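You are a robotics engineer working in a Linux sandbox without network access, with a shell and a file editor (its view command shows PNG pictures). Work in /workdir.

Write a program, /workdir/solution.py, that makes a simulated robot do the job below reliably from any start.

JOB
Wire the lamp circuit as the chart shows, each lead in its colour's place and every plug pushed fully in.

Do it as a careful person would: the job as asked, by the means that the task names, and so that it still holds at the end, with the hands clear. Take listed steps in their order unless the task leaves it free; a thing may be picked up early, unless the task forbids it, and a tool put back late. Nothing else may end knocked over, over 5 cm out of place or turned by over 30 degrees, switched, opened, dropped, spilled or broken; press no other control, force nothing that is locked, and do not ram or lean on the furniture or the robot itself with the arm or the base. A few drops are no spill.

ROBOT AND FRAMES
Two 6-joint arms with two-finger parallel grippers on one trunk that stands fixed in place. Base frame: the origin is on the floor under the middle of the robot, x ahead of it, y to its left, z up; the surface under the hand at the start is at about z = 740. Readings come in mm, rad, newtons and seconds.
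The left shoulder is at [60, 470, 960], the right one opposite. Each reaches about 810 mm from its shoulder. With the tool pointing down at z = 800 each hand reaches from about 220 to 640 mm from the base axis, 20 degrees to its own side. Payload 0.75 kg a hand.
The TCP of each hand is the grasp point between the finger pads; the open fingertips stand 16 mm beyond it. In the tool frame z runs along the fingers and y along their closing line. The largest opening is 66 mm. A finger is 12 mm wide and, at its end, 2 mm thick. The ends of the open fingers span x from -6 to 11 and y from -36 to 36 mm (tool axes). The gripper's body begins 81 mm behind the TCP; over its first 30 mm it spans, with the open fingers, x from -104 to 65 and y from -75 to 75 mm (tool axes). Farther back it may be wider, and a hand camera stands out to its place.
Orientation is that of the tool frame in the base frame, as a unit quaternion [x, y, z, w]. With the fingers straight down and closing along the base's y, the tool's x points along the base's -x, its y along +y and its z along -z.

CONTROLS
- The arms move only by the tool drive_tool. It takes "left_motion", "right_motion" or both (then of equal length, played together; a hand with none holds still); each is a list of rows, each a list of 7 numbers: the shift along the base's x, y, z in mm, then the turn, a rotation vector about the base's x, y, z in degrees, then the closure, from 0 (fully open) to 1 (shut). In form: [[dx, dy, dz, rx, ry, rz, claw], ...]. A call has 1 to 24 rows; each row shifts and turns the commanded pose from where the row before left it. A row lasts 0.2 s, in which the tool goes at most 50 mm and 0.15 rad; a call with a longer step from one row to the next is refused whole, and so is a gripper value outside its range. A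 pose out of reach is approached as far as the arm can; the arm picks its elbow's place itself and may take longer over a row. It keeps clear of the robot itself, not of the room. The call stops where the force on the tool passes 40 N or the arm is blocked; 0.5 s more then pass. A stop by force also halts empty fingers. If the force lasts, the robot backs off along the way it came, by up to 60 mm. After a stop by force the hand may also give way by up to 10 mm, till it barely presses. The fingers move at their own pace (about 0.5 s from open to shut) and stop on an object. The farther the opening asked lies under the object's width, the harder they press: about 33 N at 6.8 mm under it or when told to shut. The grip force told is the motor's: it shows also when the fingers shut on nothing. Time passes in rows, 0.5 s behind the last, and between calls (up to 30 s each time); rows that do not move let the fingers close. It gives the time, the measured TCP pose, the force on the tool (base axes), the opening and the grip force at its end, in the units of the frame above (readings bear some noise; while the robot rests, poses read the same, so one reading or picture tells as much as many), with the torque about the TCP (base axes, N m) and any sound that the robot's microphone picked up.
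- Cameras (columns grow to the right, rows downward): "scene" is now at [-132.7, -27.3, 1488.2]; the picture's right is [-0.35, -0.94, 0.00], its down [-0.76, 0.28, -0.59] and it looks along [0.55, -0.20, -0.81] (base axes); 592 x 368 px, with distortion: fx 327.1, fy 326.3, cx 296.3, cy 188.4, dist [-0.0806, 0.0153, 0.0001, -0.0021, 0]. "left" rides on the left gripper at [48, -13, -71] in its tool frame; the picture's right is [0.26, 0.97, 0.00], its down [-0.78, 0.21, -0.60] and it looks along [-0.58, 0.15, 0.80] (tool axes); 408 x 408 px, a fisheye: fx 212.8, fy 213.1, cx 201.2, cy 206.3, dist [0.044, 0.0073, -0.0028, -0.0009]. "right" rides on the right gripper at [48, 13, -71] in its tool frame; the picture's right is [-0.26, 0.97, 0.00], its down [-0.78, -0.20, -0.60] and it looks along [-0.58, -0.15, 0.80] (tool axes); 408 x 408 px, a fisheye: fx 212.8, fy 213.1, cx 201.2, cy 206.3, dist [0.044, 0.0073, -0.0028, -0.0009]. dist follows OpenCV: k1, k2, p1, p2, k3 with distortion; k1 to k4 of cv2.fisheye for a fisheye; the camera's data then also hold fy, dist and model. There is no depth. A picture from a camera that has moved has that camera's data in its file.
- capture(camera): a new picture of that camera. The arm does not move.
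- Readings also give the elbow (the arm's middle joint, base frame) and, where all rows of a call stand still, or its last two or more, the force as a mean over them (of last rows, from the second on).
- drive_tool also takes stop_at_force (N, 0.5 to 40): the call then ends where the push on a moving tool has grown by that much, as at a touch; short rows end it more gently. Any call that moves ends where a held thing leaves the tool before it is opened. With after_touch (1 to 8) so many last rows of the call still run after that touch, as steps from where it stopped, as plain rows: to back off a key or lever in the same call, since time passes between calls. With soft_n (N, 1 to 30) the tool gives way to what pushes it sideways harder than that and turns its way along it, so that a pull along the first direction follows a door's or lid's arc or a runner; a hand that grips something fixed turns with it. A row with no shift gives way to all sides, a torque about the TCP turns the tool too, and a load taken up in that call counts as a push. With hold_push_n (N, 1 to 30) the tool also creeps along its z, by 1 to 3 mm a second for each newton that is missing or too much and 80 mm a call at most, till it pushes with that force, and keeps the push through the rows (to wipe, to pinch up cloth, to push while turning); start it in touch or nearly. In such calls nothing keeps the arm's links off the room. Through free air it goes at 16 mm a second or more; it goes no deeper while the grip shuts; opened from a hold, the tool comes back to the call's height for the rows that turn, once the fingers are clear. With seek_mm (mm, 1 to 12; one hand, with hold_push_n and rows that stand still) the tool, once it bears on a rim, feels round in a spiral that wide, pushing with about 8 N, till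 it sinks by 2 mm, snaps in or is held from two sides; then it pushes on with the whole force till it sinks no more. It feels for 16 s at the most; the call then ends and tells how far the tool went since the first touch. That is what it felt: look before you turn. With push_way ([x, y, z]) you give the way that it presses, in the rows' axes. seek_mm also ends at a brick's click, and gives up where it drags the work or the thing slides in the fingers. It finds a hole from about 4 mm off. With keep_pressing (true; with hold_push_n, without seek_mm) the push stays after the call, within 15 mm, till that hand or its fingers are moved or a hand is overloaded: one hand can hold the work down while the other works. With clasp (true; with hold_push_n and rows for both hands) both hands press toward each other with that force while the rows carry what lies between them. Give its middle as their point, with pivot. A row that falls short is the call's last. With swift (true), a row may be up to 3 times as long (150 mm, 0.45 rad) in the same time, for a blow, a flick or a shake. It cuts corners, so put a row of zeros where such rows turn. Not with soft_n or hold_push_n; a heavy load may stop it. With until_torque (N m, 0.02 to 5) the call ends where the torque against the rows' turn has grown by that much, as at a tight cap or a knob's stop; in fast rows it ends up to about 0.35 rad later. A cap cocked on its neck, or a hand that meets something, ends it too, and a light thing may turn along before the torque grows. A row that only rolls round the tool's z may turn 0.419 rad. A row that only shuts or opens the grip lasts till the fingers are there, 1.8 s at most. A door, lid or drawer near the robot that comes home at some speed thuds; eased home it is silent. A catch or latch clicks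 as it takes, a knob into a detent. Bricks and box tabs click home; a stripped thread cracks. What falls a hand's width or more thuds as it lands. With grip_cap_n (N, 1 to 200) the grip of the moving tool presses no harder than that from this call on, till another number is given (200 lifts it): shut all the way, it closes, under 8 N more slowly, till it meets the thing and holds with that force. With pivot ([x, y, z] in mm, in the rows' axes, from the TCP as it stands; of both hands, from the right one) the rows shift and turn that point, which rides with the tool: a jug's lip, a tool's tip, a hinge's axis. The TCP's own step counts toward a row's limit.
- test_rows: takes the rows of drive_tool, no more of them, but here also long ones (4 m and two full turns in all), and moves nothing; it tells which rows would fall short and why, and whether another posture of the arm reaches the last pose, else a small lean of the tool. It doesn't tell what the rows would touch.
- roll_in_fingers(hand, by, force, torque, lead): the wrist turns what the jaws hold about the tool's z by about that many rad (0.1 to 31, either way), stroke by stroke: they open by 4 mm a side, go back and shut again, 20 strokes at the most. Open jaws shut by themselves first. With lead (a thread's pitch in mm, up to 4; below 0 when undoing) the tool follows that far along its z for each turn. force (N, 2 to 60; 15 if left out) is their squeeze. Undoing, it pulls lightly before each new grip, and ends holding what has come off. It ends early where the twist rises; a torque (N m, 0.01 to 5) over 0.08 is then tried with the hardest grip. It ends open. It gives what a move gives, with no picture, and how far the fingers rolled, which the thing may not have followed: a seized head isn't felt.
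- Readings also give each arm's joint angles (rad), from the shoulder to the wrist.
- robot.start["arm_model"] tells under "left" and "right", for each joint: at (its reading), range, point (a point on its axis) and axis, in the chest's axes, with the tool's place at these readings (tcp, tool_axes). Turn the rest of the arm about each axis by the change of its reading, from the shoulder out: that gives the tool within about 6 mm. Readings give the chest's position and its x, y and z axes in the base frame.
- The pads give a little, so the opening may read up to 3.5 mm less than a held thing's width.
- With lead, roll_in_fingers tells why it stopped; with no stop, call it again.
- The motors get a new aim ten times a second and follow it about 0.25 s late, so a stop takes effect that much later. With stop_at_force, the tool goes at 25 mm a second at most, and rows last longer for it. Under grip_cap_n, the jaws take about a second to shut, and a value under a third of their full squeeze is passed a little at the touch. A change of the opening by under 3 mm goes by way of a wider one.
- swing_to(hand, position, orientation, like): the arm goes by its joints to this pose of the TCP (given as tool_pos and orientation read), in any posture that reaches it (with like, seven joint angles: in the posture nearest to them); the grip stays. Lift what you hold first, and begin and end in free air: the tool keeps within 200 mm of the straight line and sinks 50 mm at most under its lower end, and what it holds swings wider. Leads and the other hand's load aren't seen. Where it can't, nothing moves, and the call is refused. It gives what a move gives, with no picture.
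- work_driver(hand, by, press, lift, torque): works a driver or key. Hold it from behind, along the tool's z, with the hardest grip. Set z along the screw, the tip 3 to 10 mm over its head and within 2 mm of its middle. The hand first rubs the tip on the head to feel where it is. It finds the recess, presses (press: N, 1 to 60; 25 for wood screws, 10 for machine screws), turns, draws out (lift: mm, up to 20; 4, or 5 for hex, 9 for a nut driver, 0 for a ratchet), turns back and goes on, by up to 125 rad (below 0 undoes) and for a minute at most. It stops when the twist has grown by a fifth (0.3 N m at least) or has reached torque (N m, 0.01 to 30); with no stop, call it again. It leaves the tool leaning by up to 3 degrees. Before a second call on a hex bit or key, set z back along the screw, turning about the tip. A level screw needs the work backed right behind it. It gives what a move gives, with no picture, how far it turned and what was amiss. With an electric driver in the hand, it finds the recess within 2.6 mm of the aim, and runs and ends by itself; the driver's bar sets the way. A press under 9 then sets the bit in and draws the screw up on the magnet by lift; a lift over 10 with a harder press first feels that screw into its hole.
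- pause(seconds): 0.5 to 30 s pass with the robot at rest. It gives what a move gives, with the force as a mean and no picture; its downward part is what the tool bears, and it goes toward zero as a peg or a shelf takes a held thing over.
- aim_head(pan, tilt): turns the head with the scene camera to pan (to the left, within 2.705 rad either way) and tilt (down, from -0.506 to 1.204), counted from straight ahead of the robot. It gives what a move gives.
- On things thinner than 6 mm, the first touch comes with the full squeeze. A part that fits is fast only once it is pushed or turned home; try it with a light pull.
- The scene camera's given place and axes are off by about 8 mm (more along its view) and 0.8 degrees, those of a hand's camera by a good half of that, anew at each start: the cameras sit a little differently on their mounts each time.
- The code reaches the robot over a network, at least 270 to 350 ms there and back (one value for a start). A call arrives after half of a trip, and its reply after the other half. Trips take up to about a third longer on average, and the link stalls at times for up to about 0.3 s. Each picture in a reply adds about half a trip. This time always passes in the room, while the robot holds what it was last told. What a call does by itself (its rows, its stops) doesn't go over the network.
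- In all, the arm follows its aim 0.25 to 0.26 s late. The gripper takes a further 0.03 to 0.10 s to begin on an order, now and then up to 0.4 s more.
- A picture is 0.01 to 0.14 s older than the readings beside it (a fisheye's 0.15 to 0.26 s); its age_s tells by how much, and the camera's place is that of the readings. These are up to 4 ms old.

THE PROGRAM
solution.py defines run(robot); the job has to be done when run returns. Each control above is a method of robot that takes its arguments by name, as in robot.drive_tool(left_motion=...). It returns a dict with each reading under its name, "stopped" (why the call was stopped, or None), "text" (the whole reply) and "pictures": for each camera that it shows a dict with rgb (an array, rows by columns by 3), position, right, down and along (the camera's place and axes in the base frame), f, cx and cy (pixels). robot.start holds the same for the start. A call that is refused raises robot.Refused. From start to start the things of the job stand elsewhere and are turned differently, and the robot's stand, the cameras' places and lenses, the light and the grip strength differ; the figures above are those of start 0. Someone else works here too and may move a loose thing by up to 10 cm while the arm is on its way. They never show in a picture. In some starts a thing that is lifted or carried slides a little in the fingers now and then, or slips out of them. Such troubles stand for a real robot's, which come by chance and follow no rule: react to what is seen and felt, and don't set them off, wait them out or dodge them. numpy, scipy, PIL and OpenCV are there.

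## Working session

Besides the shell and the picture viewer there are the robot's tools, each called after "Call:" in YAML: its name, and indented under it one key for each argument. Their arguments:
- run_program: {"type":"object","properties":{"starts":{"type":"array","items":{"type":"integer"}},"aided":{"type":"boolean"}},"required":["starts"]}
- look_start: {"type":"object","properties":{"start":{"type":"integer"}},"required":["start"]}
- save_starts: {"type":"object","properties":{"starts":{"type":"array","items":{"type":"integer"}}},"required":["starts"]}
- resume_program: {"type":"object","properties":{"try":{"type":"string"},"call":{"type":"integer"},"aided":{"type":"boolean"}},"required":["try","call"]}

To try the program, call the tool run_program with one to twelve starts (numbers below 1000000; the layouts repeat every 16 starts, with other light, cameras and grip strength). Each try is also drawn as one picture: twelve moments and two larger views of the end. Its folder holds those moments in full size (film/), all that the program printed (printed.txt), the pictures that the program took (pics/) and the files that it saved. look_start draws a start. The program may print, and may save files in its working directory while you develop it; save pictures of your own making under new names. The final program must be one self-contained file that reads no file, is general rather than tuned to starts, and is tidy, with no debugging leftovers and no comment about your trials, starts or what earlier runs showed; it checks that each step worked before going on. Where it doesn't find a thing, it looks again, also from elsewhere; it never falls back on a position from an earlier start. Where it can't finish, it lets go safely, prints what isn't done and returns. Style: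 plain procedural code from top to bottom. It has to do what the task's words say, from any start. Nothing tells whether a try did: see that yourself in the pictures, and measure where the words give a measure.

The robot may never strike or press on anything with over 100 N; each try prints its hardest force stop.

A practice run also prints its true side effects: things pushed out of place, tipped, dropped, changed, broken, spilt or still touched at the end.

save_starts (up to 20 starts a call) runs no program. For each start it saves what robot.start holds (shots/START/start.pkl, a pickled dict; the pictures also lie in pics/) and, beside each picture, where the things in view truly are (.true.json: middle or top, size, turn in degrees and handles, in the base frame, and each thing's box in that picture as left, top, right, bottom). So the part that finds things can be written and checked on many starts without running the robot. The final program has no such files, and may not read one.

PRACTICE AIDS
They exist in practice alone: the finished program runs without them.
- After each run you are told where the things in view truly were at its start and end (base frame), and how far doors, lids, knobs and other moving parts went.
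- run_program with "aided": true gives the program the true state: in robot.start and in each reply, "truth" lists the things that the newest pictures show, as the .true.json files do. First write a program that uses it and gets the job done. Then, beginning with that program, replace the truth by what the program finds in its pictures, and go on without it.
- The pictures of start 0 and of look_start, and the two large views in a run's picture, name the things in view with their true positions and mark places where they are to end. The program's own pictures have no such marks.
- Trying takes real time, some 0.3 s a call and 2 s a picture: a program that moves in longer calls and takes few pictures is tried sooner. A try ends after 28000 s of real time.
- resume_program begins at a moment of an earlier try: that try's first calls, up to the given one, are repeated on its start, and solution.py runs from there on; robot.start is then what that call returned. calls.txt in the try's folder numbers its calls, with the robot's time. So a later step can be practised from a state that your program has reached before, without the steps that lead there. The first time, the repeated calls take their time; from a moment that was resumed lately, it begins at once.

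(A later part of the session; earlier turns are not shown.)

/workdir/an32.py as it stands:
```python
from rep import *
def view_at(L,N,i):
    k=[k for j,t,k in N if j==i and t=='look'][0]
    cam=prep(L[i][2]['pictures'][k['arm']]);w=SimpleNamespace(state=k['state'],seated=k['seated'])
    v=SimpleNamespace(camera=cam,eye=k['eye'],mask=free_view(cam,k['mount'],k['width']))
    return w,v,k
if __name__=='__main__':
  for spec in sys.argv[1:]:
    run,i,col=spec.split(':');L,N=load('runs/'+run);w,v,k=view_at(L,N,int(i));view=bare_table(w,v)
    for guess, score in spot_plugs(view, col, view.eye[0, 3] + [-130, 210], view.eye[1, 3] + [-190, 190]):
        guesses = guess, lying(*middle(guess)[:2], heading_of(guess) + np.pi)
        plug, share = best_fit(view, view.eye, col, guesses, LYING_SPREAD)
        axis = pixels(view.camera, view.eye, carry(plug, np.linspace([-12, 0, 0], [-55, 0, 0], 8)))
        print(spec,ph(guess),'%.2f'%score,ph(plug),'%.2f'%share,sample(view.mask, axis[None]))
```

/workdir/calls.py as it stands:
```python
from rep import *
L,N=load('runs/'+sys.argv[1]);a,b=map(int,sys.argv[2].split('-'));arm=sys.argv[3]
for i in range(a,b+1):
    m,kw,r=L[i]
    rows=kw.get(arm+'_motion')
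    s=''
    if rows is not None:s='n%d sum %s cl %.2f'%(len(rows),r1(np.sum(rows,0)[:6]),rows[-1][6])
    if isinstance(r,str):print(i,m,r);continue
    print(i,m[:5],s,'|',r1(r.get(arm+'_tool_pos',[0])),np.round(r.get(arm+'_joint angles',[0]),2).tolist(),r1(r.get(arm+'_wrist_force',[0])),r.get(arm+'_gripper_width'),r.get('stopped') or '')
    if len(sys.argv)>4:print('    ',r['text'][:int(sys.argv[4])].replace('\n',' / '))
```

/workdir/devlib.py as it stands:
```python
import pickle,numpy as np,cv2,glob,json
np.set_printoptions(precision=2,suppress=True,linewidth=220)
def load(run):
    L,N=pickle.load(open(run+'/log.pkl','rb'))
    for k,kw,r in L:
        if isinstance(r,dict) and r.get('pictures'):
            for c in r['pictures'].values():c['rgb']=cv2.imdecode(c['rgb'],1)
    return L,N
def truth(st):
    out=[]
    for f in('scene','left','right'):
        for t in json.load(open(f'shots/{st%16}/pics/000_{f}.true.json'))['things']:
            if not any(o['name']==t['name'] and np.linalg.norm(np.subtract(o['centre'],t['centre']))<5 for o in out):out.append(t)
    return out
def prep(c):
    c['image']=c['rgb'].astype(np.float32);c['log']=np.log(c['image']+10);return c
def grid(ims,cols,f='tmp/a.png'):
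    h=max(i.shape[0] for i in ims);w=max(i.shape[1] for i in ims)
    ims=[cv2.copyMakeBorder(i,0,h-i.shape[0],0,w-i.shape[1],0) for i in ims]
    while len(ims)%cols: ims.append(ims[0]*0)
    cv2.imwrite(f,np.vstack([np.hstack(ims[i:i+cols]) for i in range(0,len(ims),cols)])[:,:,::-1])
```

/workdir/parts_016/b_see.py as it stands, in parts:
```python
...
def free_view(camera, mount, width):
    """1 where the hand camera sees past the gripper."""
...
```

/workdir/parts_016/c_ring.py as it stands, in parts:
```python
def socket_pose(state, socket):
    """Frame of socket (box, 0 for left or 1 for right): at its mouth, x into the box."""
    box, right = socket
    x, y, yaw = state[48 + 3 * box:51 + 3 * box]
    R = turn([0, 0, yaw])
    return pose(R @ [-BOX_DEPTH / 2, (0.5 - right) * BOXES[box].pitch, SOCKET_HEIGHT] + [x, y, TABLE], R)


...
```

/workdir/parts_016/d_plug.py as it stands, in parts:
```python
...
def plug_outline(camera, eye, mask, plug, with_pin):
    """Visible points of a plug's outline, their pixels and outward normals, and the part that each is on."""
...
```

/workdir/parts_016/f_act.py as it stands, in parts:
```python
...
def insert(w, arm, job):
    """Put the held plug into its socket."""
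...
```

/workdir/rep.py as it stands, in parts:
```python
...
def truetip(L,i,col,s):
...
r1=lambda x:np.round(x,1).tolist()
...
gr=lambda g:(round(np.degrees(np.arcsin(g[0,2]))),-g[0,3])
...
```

```bash
cd /workdir; cat > held_pics.py <<'E'
from rep import *
ims=[];cache={}
for spec in sys.argv[2:]:
    run,rng=spec.split(':');a,b=map(int,(rng.split('-')*2)[:2])
    if run not in cache:cache[run]=load('runs/'+run)
    L,N=cache[run]
    H={i:k for i,t,k in N if t=='held'}
    for i,t,k in N:
        if t=='look' and a<=i<=b:
            cam=prep(L[i][2]['pictures'][k['arm']])
            im=np.uint8(np.clip(cam['image']*1.8,0,255));im=cv2.resize(im,None,fx=3,fy=3,interpolation=cv2.INTER_CUBIC)
            if i in H:
                pts,uv,nm,parts=plug_outline(cam,k['mount'],free_view(cam,k['mount'],k['width']),H[i]['held'],True)
                for p in uv[::2]*3+1:cv2.circle(im,(int(p[0]),int(p[1])),1,(0,255,0),-1)
            im=np.ascontiguousarray(im[330:800,470:740][::-1,::-1]);cv2.putText(im,run[9:]+' '+str(i),(3,14),0,0.5,(255,255,255),1);ims.append(im)
grid(ims,int(sys.argv[1]))
E
python3 held_pics.py 6 016_start8:302-309 016_start15:584-605; python3 an32.py 016_start14:77:red; python3 calls.py 016_start8 309-311 left | cut -c1-140
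```

```text
016_start14:77:red [420.8, 20.3, 746.0, 30.0] 1.28 [422.3, 21.3, 744.3, 29.1] 1.00 [[0. 1. 1. 1. 1. 1. 1. 1.]]
016_start14:77:red [375.8, 155.3, 746.0, 70.0] 0.69 [380.9, 154.5, 745.7, 59.3] 0.42 [[1. 1. 1. 1. 1. 1. 1. 1.]]
016_start14:77:red [380.3, -2.2, 746.0, -150.0] 0.63 [380.6, -4.9, 745.6, 23.1] 0.31 [[1. 1. 1. 1. 1. 1. 1. 1.]]
016_start14:77:red [332.3, 41.3, 746.0, -110.0] 0.61 [330.0, 45.7, 746.4, 76.6] 0.17 [[1. 1. 1. 1. 1. 1. 1. 1.]]
016_start14:77:red [351.8, 83.3, 746.0, 60.0] 0.57 [353.1, 82.7, 745.6, -115.1] 0.25 [[1. 1. 1. 1. 1. 1. 1. 1.]]
309 captu  | [0] [0] [0] None 
310 drive n6 sum [24.8, 68.2, 0.6, 10.1, 7.2, 10.5] cl 1.00 | [459.4, 85.8, 819.8] [0.81, 0.82, 0.0, 1.1, -0.14, 1.16, 0.99] [-6.6, 7.4, 1.5
311 drive n5 sum [3.0, 1.3, -44.2, 0.0, 0.0, 0.0] cl 1.00 | [463.2, 84.8, 777.5] [0.81, 0.9, 0.0, 1.1, -0.14, 1.08, 0.99] [-2.3, 3.2, 1.1] 1
```

View /workdir/tmp/a.png

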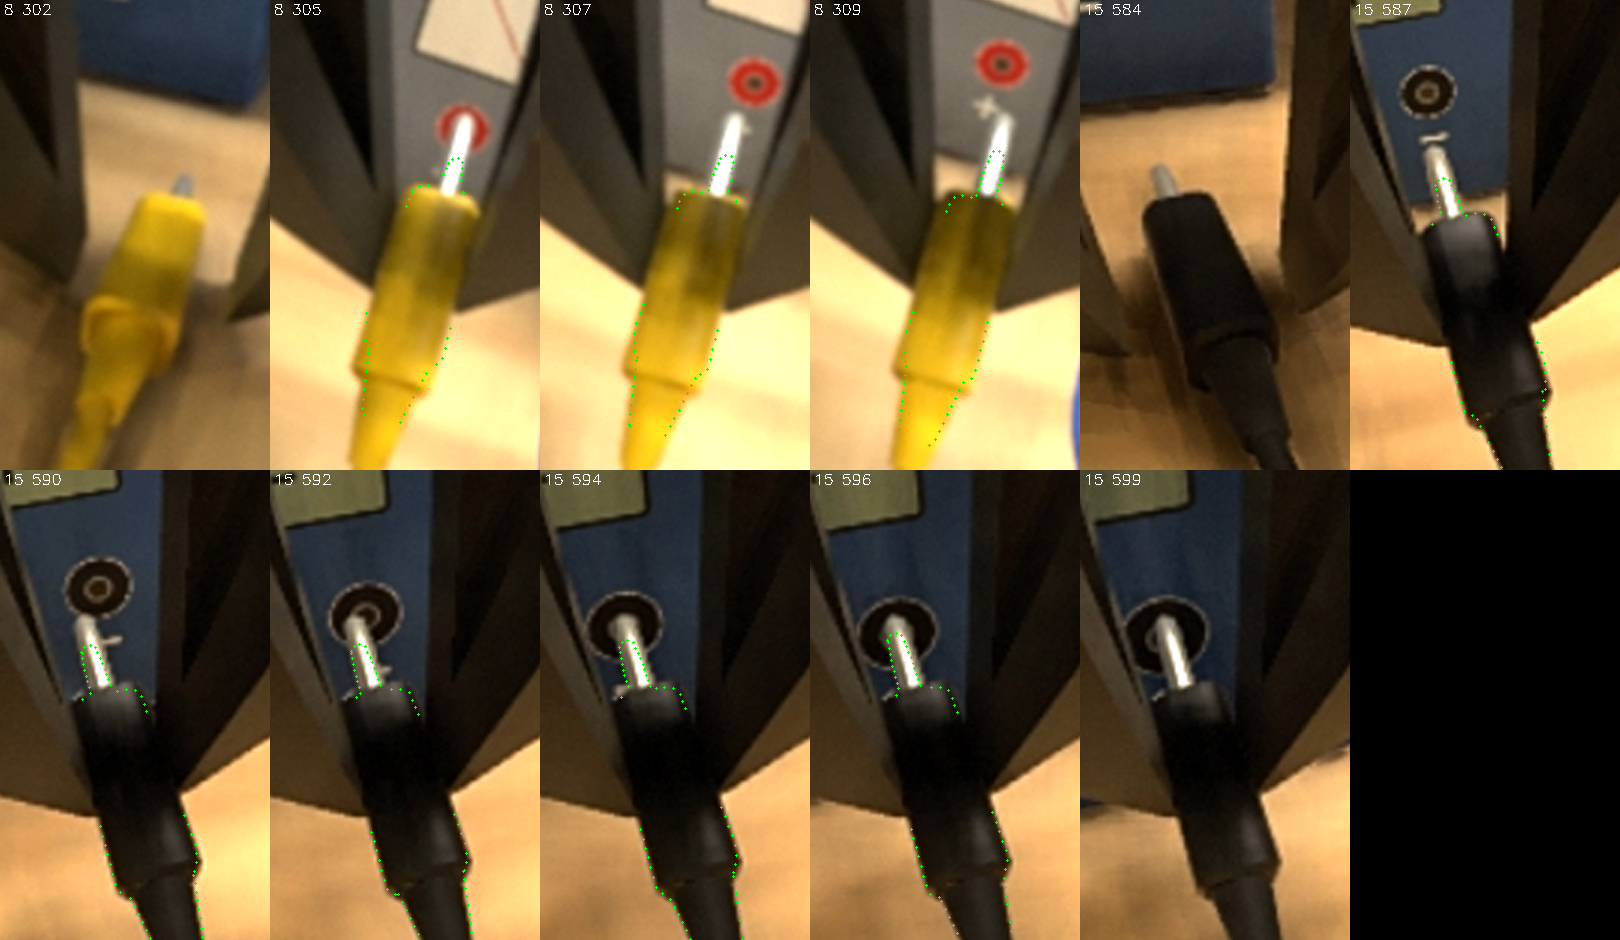

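```bash
cd /workdir; cat > pokes.py <<'E'
from rep import *
for spec in sys.argv[1:]:
    run,n0=spec.split(':');L,N=load('runs/'+run);n=-1;print(spec)
    for i,t,k in N:
        if t=='plan':n+=1;col,s=k['colour'],k['socket'];seen=0;runs=[];hs=[];pu=[]
        if n!=int(n0):continue
        if t=='way':print(' ',k['arm'],gr(k['grip']))
        if t=='look':last=i;seen+=s in k['seen'];mt=k['mount'];est=socket_pose(k['state'],s)[:2,3]
        if t=='run':runs.append(k['e']);rot=k['rot']
        if t=='held':hs.append(k['share'])
        if t=='stage':st=k['step']
        if t=='push':pu.append('%.0f/%.0f'%(k['depth'],k['felt']))
        if t=='poke':
            tt=truetip(L,last,col,s);print('  ',last,'at',r1(k['at']),'true',tt and r1(tt[0]),'est',r1(est),'seen',seen,'step',round(st),'held %.2f'%min(hs),'e3',r1(runs[-2]),'rot',r1(rot*57),' '.join(pu[:5]),k['went_in']);seen=0;hs=[];pu=[]
    print('  mount',mt[:3,3])
E
python3 pokes.py 016_start15:4 016_start15:6 016_start14:6 016_start3:1 016_start9:1; python3 - <<'E'
import sys;sys.path.insert(0,'/workdir')
from rep import *
L,N=pickle.load(open('runs/016_start15/log.pkl','rb'))
for i,(m,kw,r) in enumerate(L):
    if isinstance(r,dict) and r.get('stopped'):print(i,r['stopped'][:90],[t for j,t,k in N if abs(j-i)<3])
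E
python3 held_pics.py 8 016_start15:200-216 016_start14:258-274 016_start3:85-101
```

```text
016_start15:4
  left (15, np.float64(38.0))
   210 at [4.8, -4.3] true [-4.5, 4.0, -1.0] est [446.2, 170.0] seen 6 step -16 held 0.63 e3 [-1.2, 0.8, 0.5] rot [-0.3, 1.4, 0.2]  False
   227 at [3.2, -2.7] true [-4.5, 3.0, 0.0] est [446.3, 170.0] seen 3 step -16 held 0.68 e3 [-2.9, 2.8, -3.1] rot [-0.3, 0.3, 0.2]  False
   244 at [2.1, -2.1] true [-3.5, 2.0, -1.0] est [446.3, 170.0] seen 3 step -16 held 0.67 e3 [-2.5, 4.0, -2.6] rot [-0.3, -1.1, -0.2]  False
   261 at [3.7, -3.3] true [-4.5, 3.5, -3.0] est [446.4, 170.0] seen 3 step -16 held 0.62 e3 [-1.2, 1.6, 0.5] rot [-0.1, -1.4, 0.3]  False
   278 at [2.6, -2.2] true [-3.5, 2.0, -1.0] est [446.3, 170.0] seen 3 step -16 held 0.67 e3 [-2.5, 3.8, -1.6] rot [-0.2, -0.9, -0.3]  False
   295 at [2.4, -1.2] true [-4.5, 2.5, 1.0] est [446.4, 170.0] seen 3 step -16 held 0.64 e3 [-3.2, 3.3, -0.2] rot [-0.2, 0.2, 0.5]  False
   312 at [4.3, -3.5] true [-5.5, 4.5, -1.0] est [446.3, 170.0] seen 3 step -16 held 0.61 e3 [-1.6, 2.5, -1.0] rot [-0.2, -0.6, 0.2]  False
   329 at [4.8, -3.5] true [-5.5, 4.5, -1.0] est [446.3, 170.0] seen 3 step -16 held 0.66 e3 [-1.2, 2.2, -0.5] rot [-0.3, -0.1, 0.2]  False
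  mount [ 48.86 -20.41 -78.92]
016_start15:6
  left (20, np.float64(36.0))
   402 at [2.9, -2.5] true [-2.5, 2.5, -1.0] est [446.0, 170.1] seen 7 step -14 held 0.59 e3 [-2.1, 1.7, -1.7] rot [-0.2, 0.6, 0.5]  False
   419 at [2.6, -1.7] true [-2.5, 2.0, 0.0] est [445.9, 170.2] seen 3 step -16 held 0.54 e3 [-2.7, 3.5, -0.6] rot [-0.4, 0.1, -0.2]  False
   436 at [1.0, -1.0] true [-3.5, 1.0, 0.0] est [445.9, 170.2] seen 3 step -16 held 0.62 e3 [-2.6, 3.1, -0.0] rot [-0.1, -0.5, -0.2] 4/1 6/3 10/3 14/4 15/13 True
  mount [ 48.86 -20.41 -78.92]
016_start14:6
  left (20, np.float64(36.0))
   267 at [0.2, 0.3] true [1.5, 1.0, -1.0] est [480.8, 29.3] seen 8 step -2 held 0.65 e3 [-0.6, -1.3, -0.2] rot [-1.0, -1.3, -0.6] 3/4 3/9 False
   285 at [-2.6, -1.0] true [0.5, -2.0, -1.0] est [480.9, 29.4] seen 6 step -4 held 0.67 e3 [-1.0, -1.9, -1.1] rot [-0.2, -0.2, -0.6] 2/2 2/0 2/4 2/9 False
   305 at [-0.8, 0.1] true [0.5, 0.0, 0.0] est [480.8, 29.2] seen 6 step -2 held 0.67 e3 [-0.5, 0.2, 0.1] rot [-0.7, -0.3, -0.7] 3/4 3/6 3/9 False
   324 at [-1.2, -1.9] true [-0.5, -1.0, -1.0] est [480.8, 29.3] seen 6 step -2 held 0.66 e3 [-0.7, -0.3, 0.2] rot [-0.7, 0.6, -0.5] 2/2 3/6 3/9 False
   343 at [-1.5, -1.6] true [-0.5, -1.0, -1.0] est [480.9, 29.3] seen 6 step -2 held 0.67 e3 [-1.5, -0.7, -0.2] rot [-0.1, 0.8, -0.5] 3/2 3/7 3/9 False
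   362 at [-0.4, -1.1] true [-0.5, 0.5, 0.0] est [480.9, 29.4] seen 6 step -4 held 0.63 e3 [-0.5, -0.9, 0.4] rot [0.1, 0.8, -0.2] 3/4 4/1 4/5 4/11 False
   382 at [0.6, -0.1] true [-0.5, 0.5, 1.0] est [480.7, 29.6] seen 6 step -2 held 0.66 e3 [-0.5, -0.7, 0.5] rot [-0.5, 0.7, 0.1] 4/0 7/2 12/2 14/8 16/14 True
  mount [ 42.88 -10.96 -67.21]
016_start3:1
  left (20, np.float64(36.0))
   95 at [-0.8, -1.1] true [-0.5, -1.5, -1.0] est [439.3, 31.3] seen 10 step -4 held 0.62 e3 [-0.6, -0.2, -1.3] rot [-0.4, 0.3, -0.9] 2/1 3/4 3/5 3/7 3/7 False
   117 at [0.9, -0.5] true [0.5, 0.5, -2.0] est [439.3, 31.3] seen 6 step -4 held 0.60 e3 [-0.2, 0.0, -0.6] rot [1.1, -1.5, 0.2] 3/1 4/4 4/7 4/8 False
   137 at [-0.5, -1.3] true [-1.5, -0.5, -1.0] est [439.3, 31.3] seen 6 step -4 held 0.67 e3 [-0.8, -1.2, 0.3] rot [1.0, 0.2, 0.4] 3/2 3/4 4/3 3/5 4/6 False
   159 at [-0.3, -0.2] true [-0.5, -0.5, 0.0] est [439.4, 31.3] seen 6 step -4 held 0.64 e3 [0.2, 0.3, 0.2] rot [0.4, 0.7, 0.3] 4/3 4/8 False
   177 at [0.4, -0.4] true [-2.5, 0.0, 1.0] est [439.4, 31.3] seen 6 step -4 held 0.62 e3 [-1.5, -0.3, 0.1] rot [0.9, -0.2, -0.1] 6/0 9/3 15/5 19/7 True
  mount [ 49.84 -11.48 -77.69]
016_start9:1
  left (20, np.float64(36.0))
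   96 at [1.0, -0.2] true [-0.5, 1.5, -1.0] est [437.1, 230.4] seen 7 step -10 held 0.74 e3 [-1.2, 0.0, -0.0] rot [-0.1, -0.4, 0.6] 3/5 4/11 False
   114 at [0.3, -1.0] true [-0.5, 0.0, -1.0] est [437.2, 230.3] seen 6 step -12 held 0.76 e3 [-0.5, -0.7, -0.2] rot [0.5, -0.8, -0.5] 4/3 4/10 False
   132 at [-0.1, -0.6] true [-1.5, -0.5, 1.0] est [437.0, 230.4] seen 6 step -12 held 0.76 e3 [-0.8, 0.2, -0.1] rot [-0.4, 0.1, 0.1] 6/0 9/3 14/5 16/8 20/11 True
  mount [ 49.82 -16.98 -71.91]
47 stopped in row 1 (left hand): the force on the tool passed its limit at 40 N (the readings ['down', 'look', 'shut', 'look', 'held', 'stage']
489 stopped in row 1 (right hand): the force on the tool passed its limit at 40 N (the reading ['down', 'look', 'shut', 'lay']
```

View /workdir/tmp/a.png

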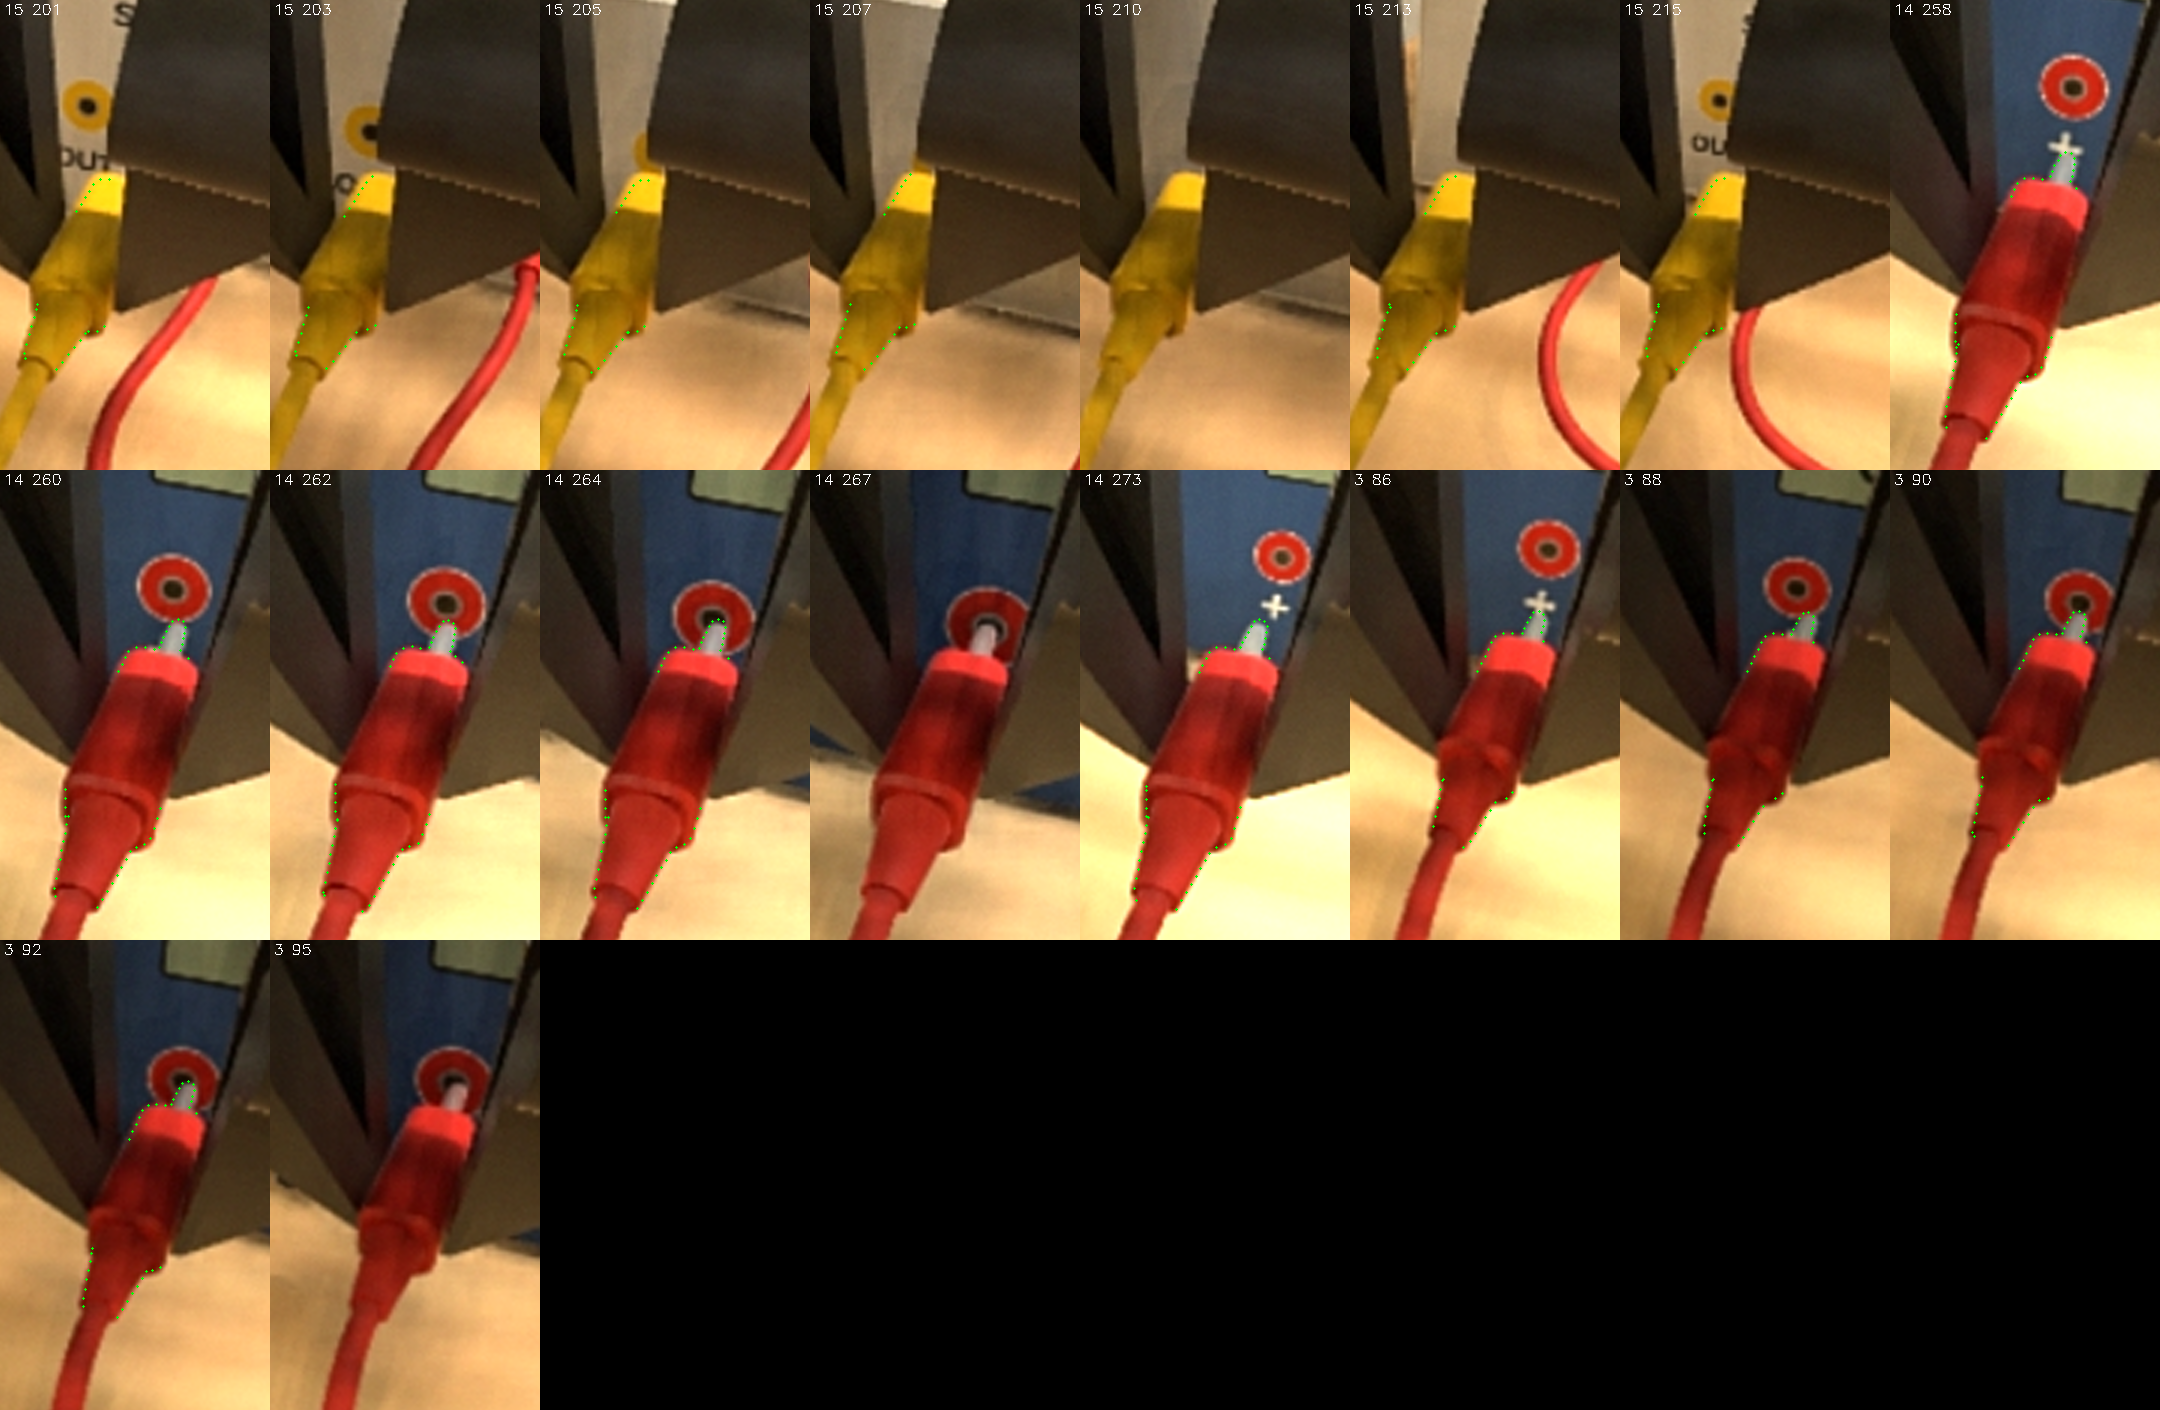

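```bash
cd /workdir && ls parts runs | head -80 && wc -l parts/*.py && cat build.sh && cat parts/a_core.py parts/a0_const.py
```

```text
parts:
a0_const.py
a_core.py
b_see.py
c_ring.py
d_plug.py
dev.py
e_plan.py
f_act.py
t_ctl.py

runs:
002_start1
003_start0
004_start5
005_start5
006_start5
007_start15
007_start5
007_start8
008_start5
009_start5
010_start15
010_start5
011_start5
012_start0
012_start1
012_start11
012_start12
012_start13
012_start14
012_start2
012_start3
012_start4
012_start6
012_start7
012_start9
013_start0
013_start15
013_start5
014_start0
014_start1
014_start14
014_start15
014_start5
014_start6
015_start0
015_start1
015_start15
015_start2
015_start3
015_start4
015_start6
015_start7
016_start1
016_start10
016_start11
016_start12
016_start13
016_start14
016_start15
016_start2
016_start3
016_start5
016_start8
016_start9
   38 parts/a0_const.py
  157 parts/a_core.py
  181 parts/b_see.py
  130 parts/c_ring.py
  170 parts/d_plug.py
   27 parts/dev.py
  125 parts/e_plan.py
  530 parts/f_act.py
   11 parts/t_ctl.py
 1369 total
#!/bin/bash
cd /workdir
cat parts/a_core.py parts/a0_const.py parts/b_see.py parts/c_ring.py parts/d_plug.py parts/e_plan.py parts/f_act.py $(ls parts/g_*.py 2>/dev/null) > tmp/all.py
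grep -v '# DEV$' tmp/all.py > sol.py
cat tmp/all.py parts/dev.py > solution.py
python3 -m py_compile solution.py sol.py
from types import SimpleNamespace

import cv2
import numpy as np
from numpy.lib.stride_tricks import sliding_window_view
from scipy.ndimage import gaussian_filter1d
from scipy.optimize import least_squares
from scipy.signal import find_peaks
from scipy.spatial.transform import Rotation

JOINTS = [0, 1, 3, 4, 5, 6]
FRICTION_BAND = np.array([3.0, 11.0, 6.0, 1.5, 1.5, 3.0]) / 1000
SAG = np.array([0.0, 10.0, -22.0, 0.0, 8.0, 0.0]) / 1000
ARM_SPREAD = np.r_[0.025, 0.025, 0.03, 0.04, 0.05, 0.04, [0.02] * 6, [3.0] * 3, [0.01] * 3, [1.0] * 3, [0.007] * 3]
STIFFNESS = np.array([80, 250, 250, 60, 175, 22]) * 1000.0
MOST_LEAD = 0.11
WORK_POSTURE = np.array([0.8, 0.4, 1.7, -0.2, 0.8, 1.0])


def turn(rotvec):
    return cv2.Rodrigues(np.asarray(rotvec, float))[0]


def pose(position=(0, 0, 0), axes=np.eye(3)):
    T = np.eye(4)
    T[:3, :3], T[:3, 3] = axes, position
    return T


def carry(T, points):
    return np.asarray(points, float) @ T[:3, :3].T + T[:3, 3]


def gap(A, B):
    """Shift and rotation vector that lead from pose B to pose A."""
    return np.r_[A[:3, 3] - B[:3, 3], Rotation.from_matrix(A[:3, :3] @ B[:3, :3].T).as_rotvec()]


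def heading_of(T):
    return np.arctan2(T[1, 0], T[0, 0])


def hand_axes(heading, tilt):
    """Fingers down, leaning by tilt towards the heading (both in degrees)."""
    return turn([0, 0, np.radians(heading)]) @ turn([0, np.radians(180 - tilt), 0])


def chain(arm, q):
    """Tool pose and Jacobian of the ideal arm."""
    T, axes, points = np.eye(4), [], []
    for axis, point, angle in zip(arm.axes, arm.points, q - arm.home):
        axes.append(T[:3, :3] @ axis)
        points.append(carry(T, point))
        R = turn(axis * angle)
        T = T @ pose(point - R @ point, R)
    T = T @ arm.tool
    return T, np.vstack([np.cross(axes, T[:3, 3] - points).T, np.transpose(axes)])


def true_pose(arm, q, errors):
    """Tool pose of an arm with errors in its joints, its base and its flange."""
    T = chain(arm, q + errors[:6] + errors[6:12] * (q - WORK_POSTURE))[0]
    R, shoulder = turn(errors[15:18]), arm.points[1]
    return pose(shoulder - R @ shoulder + errors[12:15], R) @ T @ pose(errors[18:21], turn(errors[21:24]))


def joints_for(arm, goal, q, errors=np.zeros(24)):
    """Joint readings near q at which the tool is at the goal, or None."""
    for _ in range(30):
        miss = gap(goal, true_pose(arm, q, errors))
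        if np.abs(miss[:3]).max() < 0.005 and np.abs(miss[3:]).max() < 2e-5:
            return q
        step = np.linalg.lstsq(chain(arm, q + errors[:6])[1], miss, rcond=None)[0]
        q = q + step * min(1, 0.4 / np.abs(step).max())
    return None


def read_arm(arm, reply):
    arm.read = pose(reply[arm.name + "_tool_pos"], Rotation.from_quat(reply[arm.name + "_orientation"]).as_matrix())
    q = np.array(reply[arm.name + "_joint angles"])[JOINTS]
    T, jacobian = chain(arm, q)
    scale = np.array([1, 1, 1, 200, 200, 200])
    weighted = jacobian * scale[:, None]
    arm.q = q + np.linalg.solve(weighted.T @ weighted + np.eye(6), weighted.T @ (gap(arm.read, T) * scale))
    arm.width = reply[arm.name + "_gripper_width"]
    arm.force = np.array(reply[arm.name + "_wrist_force"])


def given_eye(camera):
    axes = np.transpose([camera["right"], camera["down"], camera["along"]])
    return pose(camera["position"], Rotation.from_matrix(axes).as_matrix())


def make_arm(start, name):
    model, chest = start["arm_model"][name], np.array(start["chest position"])
    axes = np.array(model["axis"])[JOINTS]
    arm = SimpleNamespace(
        name=name, side=1 if name == "left" else -1, closure=0.0,
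        axes=axes / np.linalg.norm(axes, axis=1)[:, None], points=np.array(model["point"])[JOINTS] + chest,
        home=np.array(model["at"])[JOINTS], limits=np.array(model["range"])[JOINTS],
        tool=pose(chest + model["tcp"], Rotation.from_matrix(np.transpose(model["tool_axes"])).as_matrix()),
        errors=np.zeros(24), sag=SAG.copy(), held=None, parked=False)
    read_arm(arm, start)
    arm.aim, arm.lag = arm.read, np.zeros(6)
    arm.mount = np.linalg.inv(arm.read) @ given_eye(start["pictures"][name])
    return arm


def tool(arm):
    return true_pose(arm, arm.q, arm.errors)


def drive(w, arm, aims, closure=None, step=35, rest=0):
    """Lead the commanded pose through the aims; tells whether the call ran to its end."""
    arm.closure = arm.closure if closure is None else closure
    rows = []
    for aim in aims:
        d = gap(aim, arm.aim)
        n = int(max(np.linalg.norm(d[:3]) / step, np.linalg.norm(d[3:]) / 0.12)) + 1
        rows += [np.r_[d[:3] / n, np.degrees(d[3:] / n), arm.closure].tolist()] * n
        arm.aim = aim
    rows += [[0, 0, 0, 0, 0, 0, arm.closure]] * rest
    for first in range(0, len(rows), 24):
        reply = w.robot.drive_tool(**{arm.name + "_motion": rows[first:first + 24]})
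        read_arm(arm, reply)
        w.snapped = w.snapped or "snap" in reply["text"]
        if reply["stopped"]:
            arm.aim = arm.read
            break
    aimed = joints_for(arm, arm.aim, arm.q)
    arm.lag = arm.sag.copy() if aimed is None else aimed - arm.q
    return not reply["stopped"]


def travel(w, arm, goals, **options):
    """Go through the goals, allowing for the joints' sag and friction."""
    q, aims = arm.q, []
    for goal in goals:
        q, last = joints_for(arm, goal, q, arm.errors), q
        if q is None:
            return False
        way = np.clip((q - last) / 0.01, -1, 1)
        aims.append(chain(arm, q + arm.sag + way * FRICTION_BAND)[0])
    arm.parked = False
    done = drive(w, arm, aims, **options)
    if done:
        arm.sag = np.where(np.abs(way) > 0.5, arm.lag - way * FRICTION_BAND, arm.sag)
    return done


def shifted(T, shift):
    return pose(shift) @ T


def advance(w, arm, shift, **options):
    """A short step without a turn, for the last stretch of an approach."""
    return drive(w, arm, [shifted(arm.aim, arm.read[:3, :3] @ tool(arm)[:3, :3].T @ shift)], **options)

TABLE = 740.0
SOCKET_HEIGHT = 42.0
RED, BLACK, YELLOW, BLUE = (125, 25, 15), (22, 19, 15), (150, 110, 12), (30, 55, 105)
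BOXES = [
    SimpleNamespace(name="switch", width=104, height=80, pitch=44, rings=(YELLOW, YELLOW), face=(130, 118, 90),
                    lid=(0.09, 0.26, 0.49)),
    SimpleNamespace(name="supply", width=130, height=110, pitch=48, rings=(RED, BLACK), face=(30, 42, 58),
                    lid=(-0.95, -0.5, 0.15)),
    SimpleNamespace(name="ammeter", width=130, height=125, pitch=48, rings=(RED, BLACK), face=(62, 57, 52),
                    lid=(-0.14, 0.08, 0.44)),
    SimpleNamespace(name="lamp", width=104, height=80, pitch=44, rings=(BLUE, BLUE), face=(34, 58, 32),
                    lid=(-0.72, -0.13, -0.09))]
BOX_DEPTH = 120.0
RING_RADII = [2.2, 3.0, 7.7, 8.2]
SOCKETS = [(box, right) for box in range(4) for right in (0, 1)]
JOINT_DROOP = [0, -0.012, 0.02, 0, -0.03, 0]
COLOURS = ("red", "blue", "yellow", "black")
# How much of the red, green and blue light each of the chart's inks takes from the paper.
INKS = {"red": (0.45, 0.9, 1), "blue": (1, 0.85, 0.55), "yellow": (0.3, 0.45, 1), "black": (0.87, 0.9, 1)}
AGAINST_WOOD = {"red": (-0.7, 0.7, 0), "blue": (0.5, 0, -0.5), "yellow": (0, 0, 1.5), "pin": (1, 0, -1)}
# Pin, body, relief and cable as sections: place behind the tip, half width, radius of the corners.
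PLUG = [[(0, 1.35, 1.35), (5.5, 1.8, 1.8), (16.5, 1.8, 1.8)],
        [(16.5, 5.1, 2.3), (17.1, 5.7, 2.9), (45.8, 5.7, 2.9), (46.4, 5.1, 2.3)],
        [(46.4, 4.9, 4.9), (59.3, 2.6, 2.6)], [(59.3, 2, 2), (66, 2, 2)]]
PIN = 16.5
HALO = {"red": 0.2, "blue": 0.3, "yellow": 1.1, "black": 0.35, "pin": -0.1}
LYING_SPREAD = np.array([4, 3, 1.5, 0.02, 0.03, 0.15])
HELD_SPREAD = np.array([2.5, 0.4, 2.0, 0.02, 0.06, 0.015])
SEATED_SPREAD = np.array([4, 3, 1.0, 0.1, 0.02, 0.1])
OPENING = 25.0
# Ways to hold a plug: the hand's tilt, and how far the pin's tip stands ahead of the TCP.
GRIPS = [(20, 36), (15, 38), (25, 35), (10, 42), (30, 35), (20, 40)]
# Where to hold a plug that is only to be moved aside: body, its front, relief, cable.
HANDLES = [36, 26, 54, 66]
CROWDED = 0.012
UP = np.array([0.0, 0.0, 1.0])
DECK = (185, 840)
```

```bash
cd /workdir && cat parts/b_see.py
```

```text
def project(camera, points):
    """Pixels of points given in the camera's axes."""
    x, y, z = np.moveaxis(points, -1, 0)
    k = camera["dist"]
    if camera["model"] == "fisheye":
        r = np.hypot(x, y) + 1e-9
        t = np.arctan2(r, z)
        s = t * np.polyval([k[3], k[2], k[1], k[0], 1], t * t) / r
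        u, v = x * s, y * s
    else:
        a, b = x / z, y / z
        r2 = a * a + b * b
        s = np.polyval([k[4], k[1], k[0], 1], r2)
        u = a * s + 2 * k[2] * a * b + k[3] * (r2 + 2 * a * a)
        v = b * s + k[2] * (r2 + 2 * b * b) + 2 * k[3] * a * b
    return np.stack([camera["f"] * u + camera["cx"], camera["fy"] * v + camera["cy"]], -1)


def pixels(camera, eye, points):
    return project(camera, (points - eye[:3, 3]) @ eye[:3, :3])


def sample(image, uv):
    uv = uv.astype(np.float32)
    return cv2.remap(image, uv[..., 0], uv[..., 1], cv2.INTER_LINEAR)


def picture(w, name):
    camera = dict(w.robot.capture(camera=name)["pictures"][name])
    camera["image"] = camera["rgb"].astype(np.float32)
    camera["log"] = np.log(camera["image"] + 10)
    return camera


def table_grid(xs, ys, z):
    x, y = np.meshgrid(xs, ys, indexing="ij")
    return np.stack([x, y, np.full(x.shape, z)], -1)


def find_boxes(camera):
    """Middles of the boxes, from the colours of their lids in a scene picture; None if one is missing."""
    eye = given_eye(camera)
    table = sample(camera["log"], pixels(camera, eye, table_grid(np.arange(280, 420, 5), np.arange(-200, 200, 5), TABLE)))
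    wood = np.median(table, (0, 1))
    middles = []
    for box in BOXES:
        grid = table_grid(np.arange(300, 780, 2), np.arange(-600, 600, 2), TABLE + box.height)
        d = sample(camera["log"], pixels(camera, eye, grid)) - wood - np.float32(box.lid)
        light = d.mean(2, keepdims=True)
        like = np.exp(-((d - light) ** 2).sum(2) / 0.1 ** 2 - (light[..., 0] / 0.22) ** 2)
        across = box.width // 2 | 1
        inner, outer = cv2.blur(like, (across, 61)), cv2.blur(like, (across + 16, 77))
        score = 2 * inner - outer * (across + 16) * 77 / (across * 61)
        best = np.unravel_index(score.argmax(), score.shape)
        if score[best] < 0.3:
            return None
        middles.append(grid[best][:2])
    return np.array(middles)


def read_chart(camera, middles):
    """The colour for each socket, from the eight wires that leave the terminals on the chart; None if unclear."""
    x, y = middles.mean(0)
    ys, zs = np.meshgrid(y - np.arange(-245, 245, 1.5), TABLE + np.arange(120, 420, 2))
    chart = sample(camera["log"], pixels(camera, given_eye(camera), np.stack([0 * ys + x + 85, ys, zs], -1)))
    paper = cv2.morphologyEx(chart, cv2.MORPH_CLOSE, np.ones((1, 15), np.uint8))
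    white = paper.min(2) > np.median(paper.min(2)) - 0.25
    ink = cv2.blur(paper - chart, (5, 3))
    upright = cv2.erode(ink.max(2) * white, np.ones((3, 1), np.uint8))
    inks = np.array([INKS[colour] / np.linalg.norm(INKS[colour]) for colour in COLOURS])
    readings = []
    for row, line in zip(ink, upright):
        colours = tuple(COLOURS[(inks @ row[i]).argmax()] for i in find_peaks(line, prominence=0.3, distance=12)[0])
        if sorted(colours) == sorted(COLOURS * 2):
            readings.append(colours)
    best = max(readings, key=readings.count, default=None)
    return dict(zip(SOCKETS, best)) if readings.count(best) >= 3 else None


def finger_point(width, side, depth, front, outer):
    """A point on one of a finger's long edges, so far behind its end, in the tool frame."""
    x = -(2.1 + 0.354 * depth) if front else 7.5 + 0.197 * depth
    y = 1.59 + 0.435 * depth if outer else 0.09 + 0.092 * depth
    return np.array([x, side * (width / 2 + y), 16 - depth])


def finger_outline(width, mount):
    """Points on the fingers' outline, its direction there, and points inside it."""
    points, ways, insides = [], [], []
    for side in (1, -1):
        edges = [((2, False, True), (22, False, True), 14)]
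        if side * mount[1, 3] < width / 2:
            edges += [((2, True, False), (32, True, False), 14), ((0, True, False), (0, False, False), 5)]
        else:
            edges += [((2, False, False), (22, False, False), 14)]
        for a, b, n in edges:
            a, b = finger_point(width, side, *a), finger_point(width, side, *b)
            points += list(np.linspace(a, b, n))
            ways += [(b - a) / np.linalg.norm(b - a)] * n
            insides += [[1.8, side * (width / 2 + 2.5), 6]] * n
    return np.array(points), np.array(ways), np.array(insides)


def outline_pixels(camera, eye, outline):
    """Pixels of an outline and its outward normals there."""
    points, ways, insides = outline
    uv = pixels(camera, eye, points)
    normals = (pixels(camera, eye, points + ways) - uv)[:, ::-1] * [-1, 1]
    normals /= np.linalg.norm(normals, axis=1)[:, None]
    return uv, normals * np.sign(((uv - pixels(camera, eye, insides)) * normals).sum(1))[:, None]


def trace_edges(image, uv, normals, reach, least):
    """The steepest rise of the image along each normal, and whether it is a clear one."""
    along = np.arange(-reach - 2, reach + 2.01, 0.25)
    profile = sample(image, uv[:, None] + along[None, :, None] * normals[:, None])
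    slope = gaussian_filter1d(profile, 3, axis=1, order=1) * 4
    i, j = np.arange(len(uv)), slope[:, 8:-8].argmax(1) + 8
    a, b, c = slope[i, j - 1], slope[i, j], slope[i, j + 1]
    clear = (b >= a) & (b >= c) & (b > least)
    shift = along[j] + 0.125 * (a - c) / np.minimum(a - 2 * b + c, -1e-6)
    return uv + normals * (shift * clear)[:, None], clear


def robust(e):
    return np.sign(e) * np.sqrt(np.log1p(e * e))


def fit_mount(nominal, views):
    """The hand camera's true place on the tool, from the fingers in (picture, opening) views; None if unsure."""
    def mount(v):
        return pose(nominal[:3, 3] + v[:3], turn(v[3:]) @ nominal[:3, :3])

    span = np.arange(-12, 12.1, 0.8)
    shifts = np.stack(np.meshgrid(span, span, np.arange(-16, 16.1, 2)), -1).reshape(-1, 3) @ nominal[:3, :3].T
    camera, width = views[0]
    outline = finger_outline(width, nominal)
    normals = outline_pixels(camera, nominal, outline)[1]
    smooth = cv2.GaussianBlur(camera["log"].mean(2), (0, 0), 1.5)
    slopes = np.dstack([cv2.Sobel(smooth, -1, 1, 0), cv2.Sobel(smooth, -1, 0, 1)]) / 8
    rise = (sample(slopes, pixels(camera, nominal, outline[0] - shifts[:, None])) * normals).sum(2)
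    v = np.r_[shifts[np.minimum(rise, 0.15).mean(1).argmax()], 0, 0, 0]
    for reach in (4, 3, 2):
        found = []
        for camera, width in views:
            outline = finger_outline(width, mount(v))
            uv, normals = outline_pixels(camera, mount(v), outline)
            edge, clear = trace_edges(camera["image"].mean(2), uv, normals, reach, 6)
            found.append((camera, outline[0][clear], edge[clear], normals[clear], clear.mean()))

        def misfit(v):
            return np.concatenate([((pixels(c, mount(v), p) - e) * n).sum(1) for c, p, e, n, _ in found])

        v = least_squares(lambda v: np.r_[robust(misfit(v) / 0.5), v[:3] / 6, v[3:] / 0.006], v, x_scale="jac").x
    sure = min(f[4] for f in found) > 0.6 and np.median(np.abs(misfit(v))) < 0.4
    return mount(v) if sure else None


def cover(mask, camera, eye, corners):
    """Blank what a convex body with these corners hides."""
    corners = np.asarray(corners, float)
    lines = corners[:, None, None] + np.linspace(0, 1, 7)[:, None] * (corners[None] - corners[:, None])[:, :, None]
    for line in pixels(camera, eye, lines):
        hull = cv2.convexHull(np.round(line.reshape(-1, 2) * 8).astype(np.int32))
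        cv2.fillConvexPoly(mask, hull, 0, shift=3)


def free_view(camera, mount, width):
    """1 where the hand camera sees past the gripper."""
    rows, columns = camera["image"].shape[:2]
    mask = np.zeros((rows, columns), np.uint8)
    cv2.circle(mask, (int(camera["cx"]), int(camera["cy"])), 232, 1, -1)
    for side in (1, -1):
        for depths, bulge in (((0, 45), 0), ((45, 70), 45), ((70, 95), 60)):
            corners = [finger_point(width, side, d, front, outer) + np.array([0, side, 0]) * bulge * outer * (d > 45)
                       for d in depths for front in (True, False) for outer in (True, False)]
            cover(mask, camera, mount, corners)
    mask[rows - 25:] = 0
    return cv2.erode(mask, np.ones((5, 5), np.uint8), borderValue=0).astype(np.float32)
```

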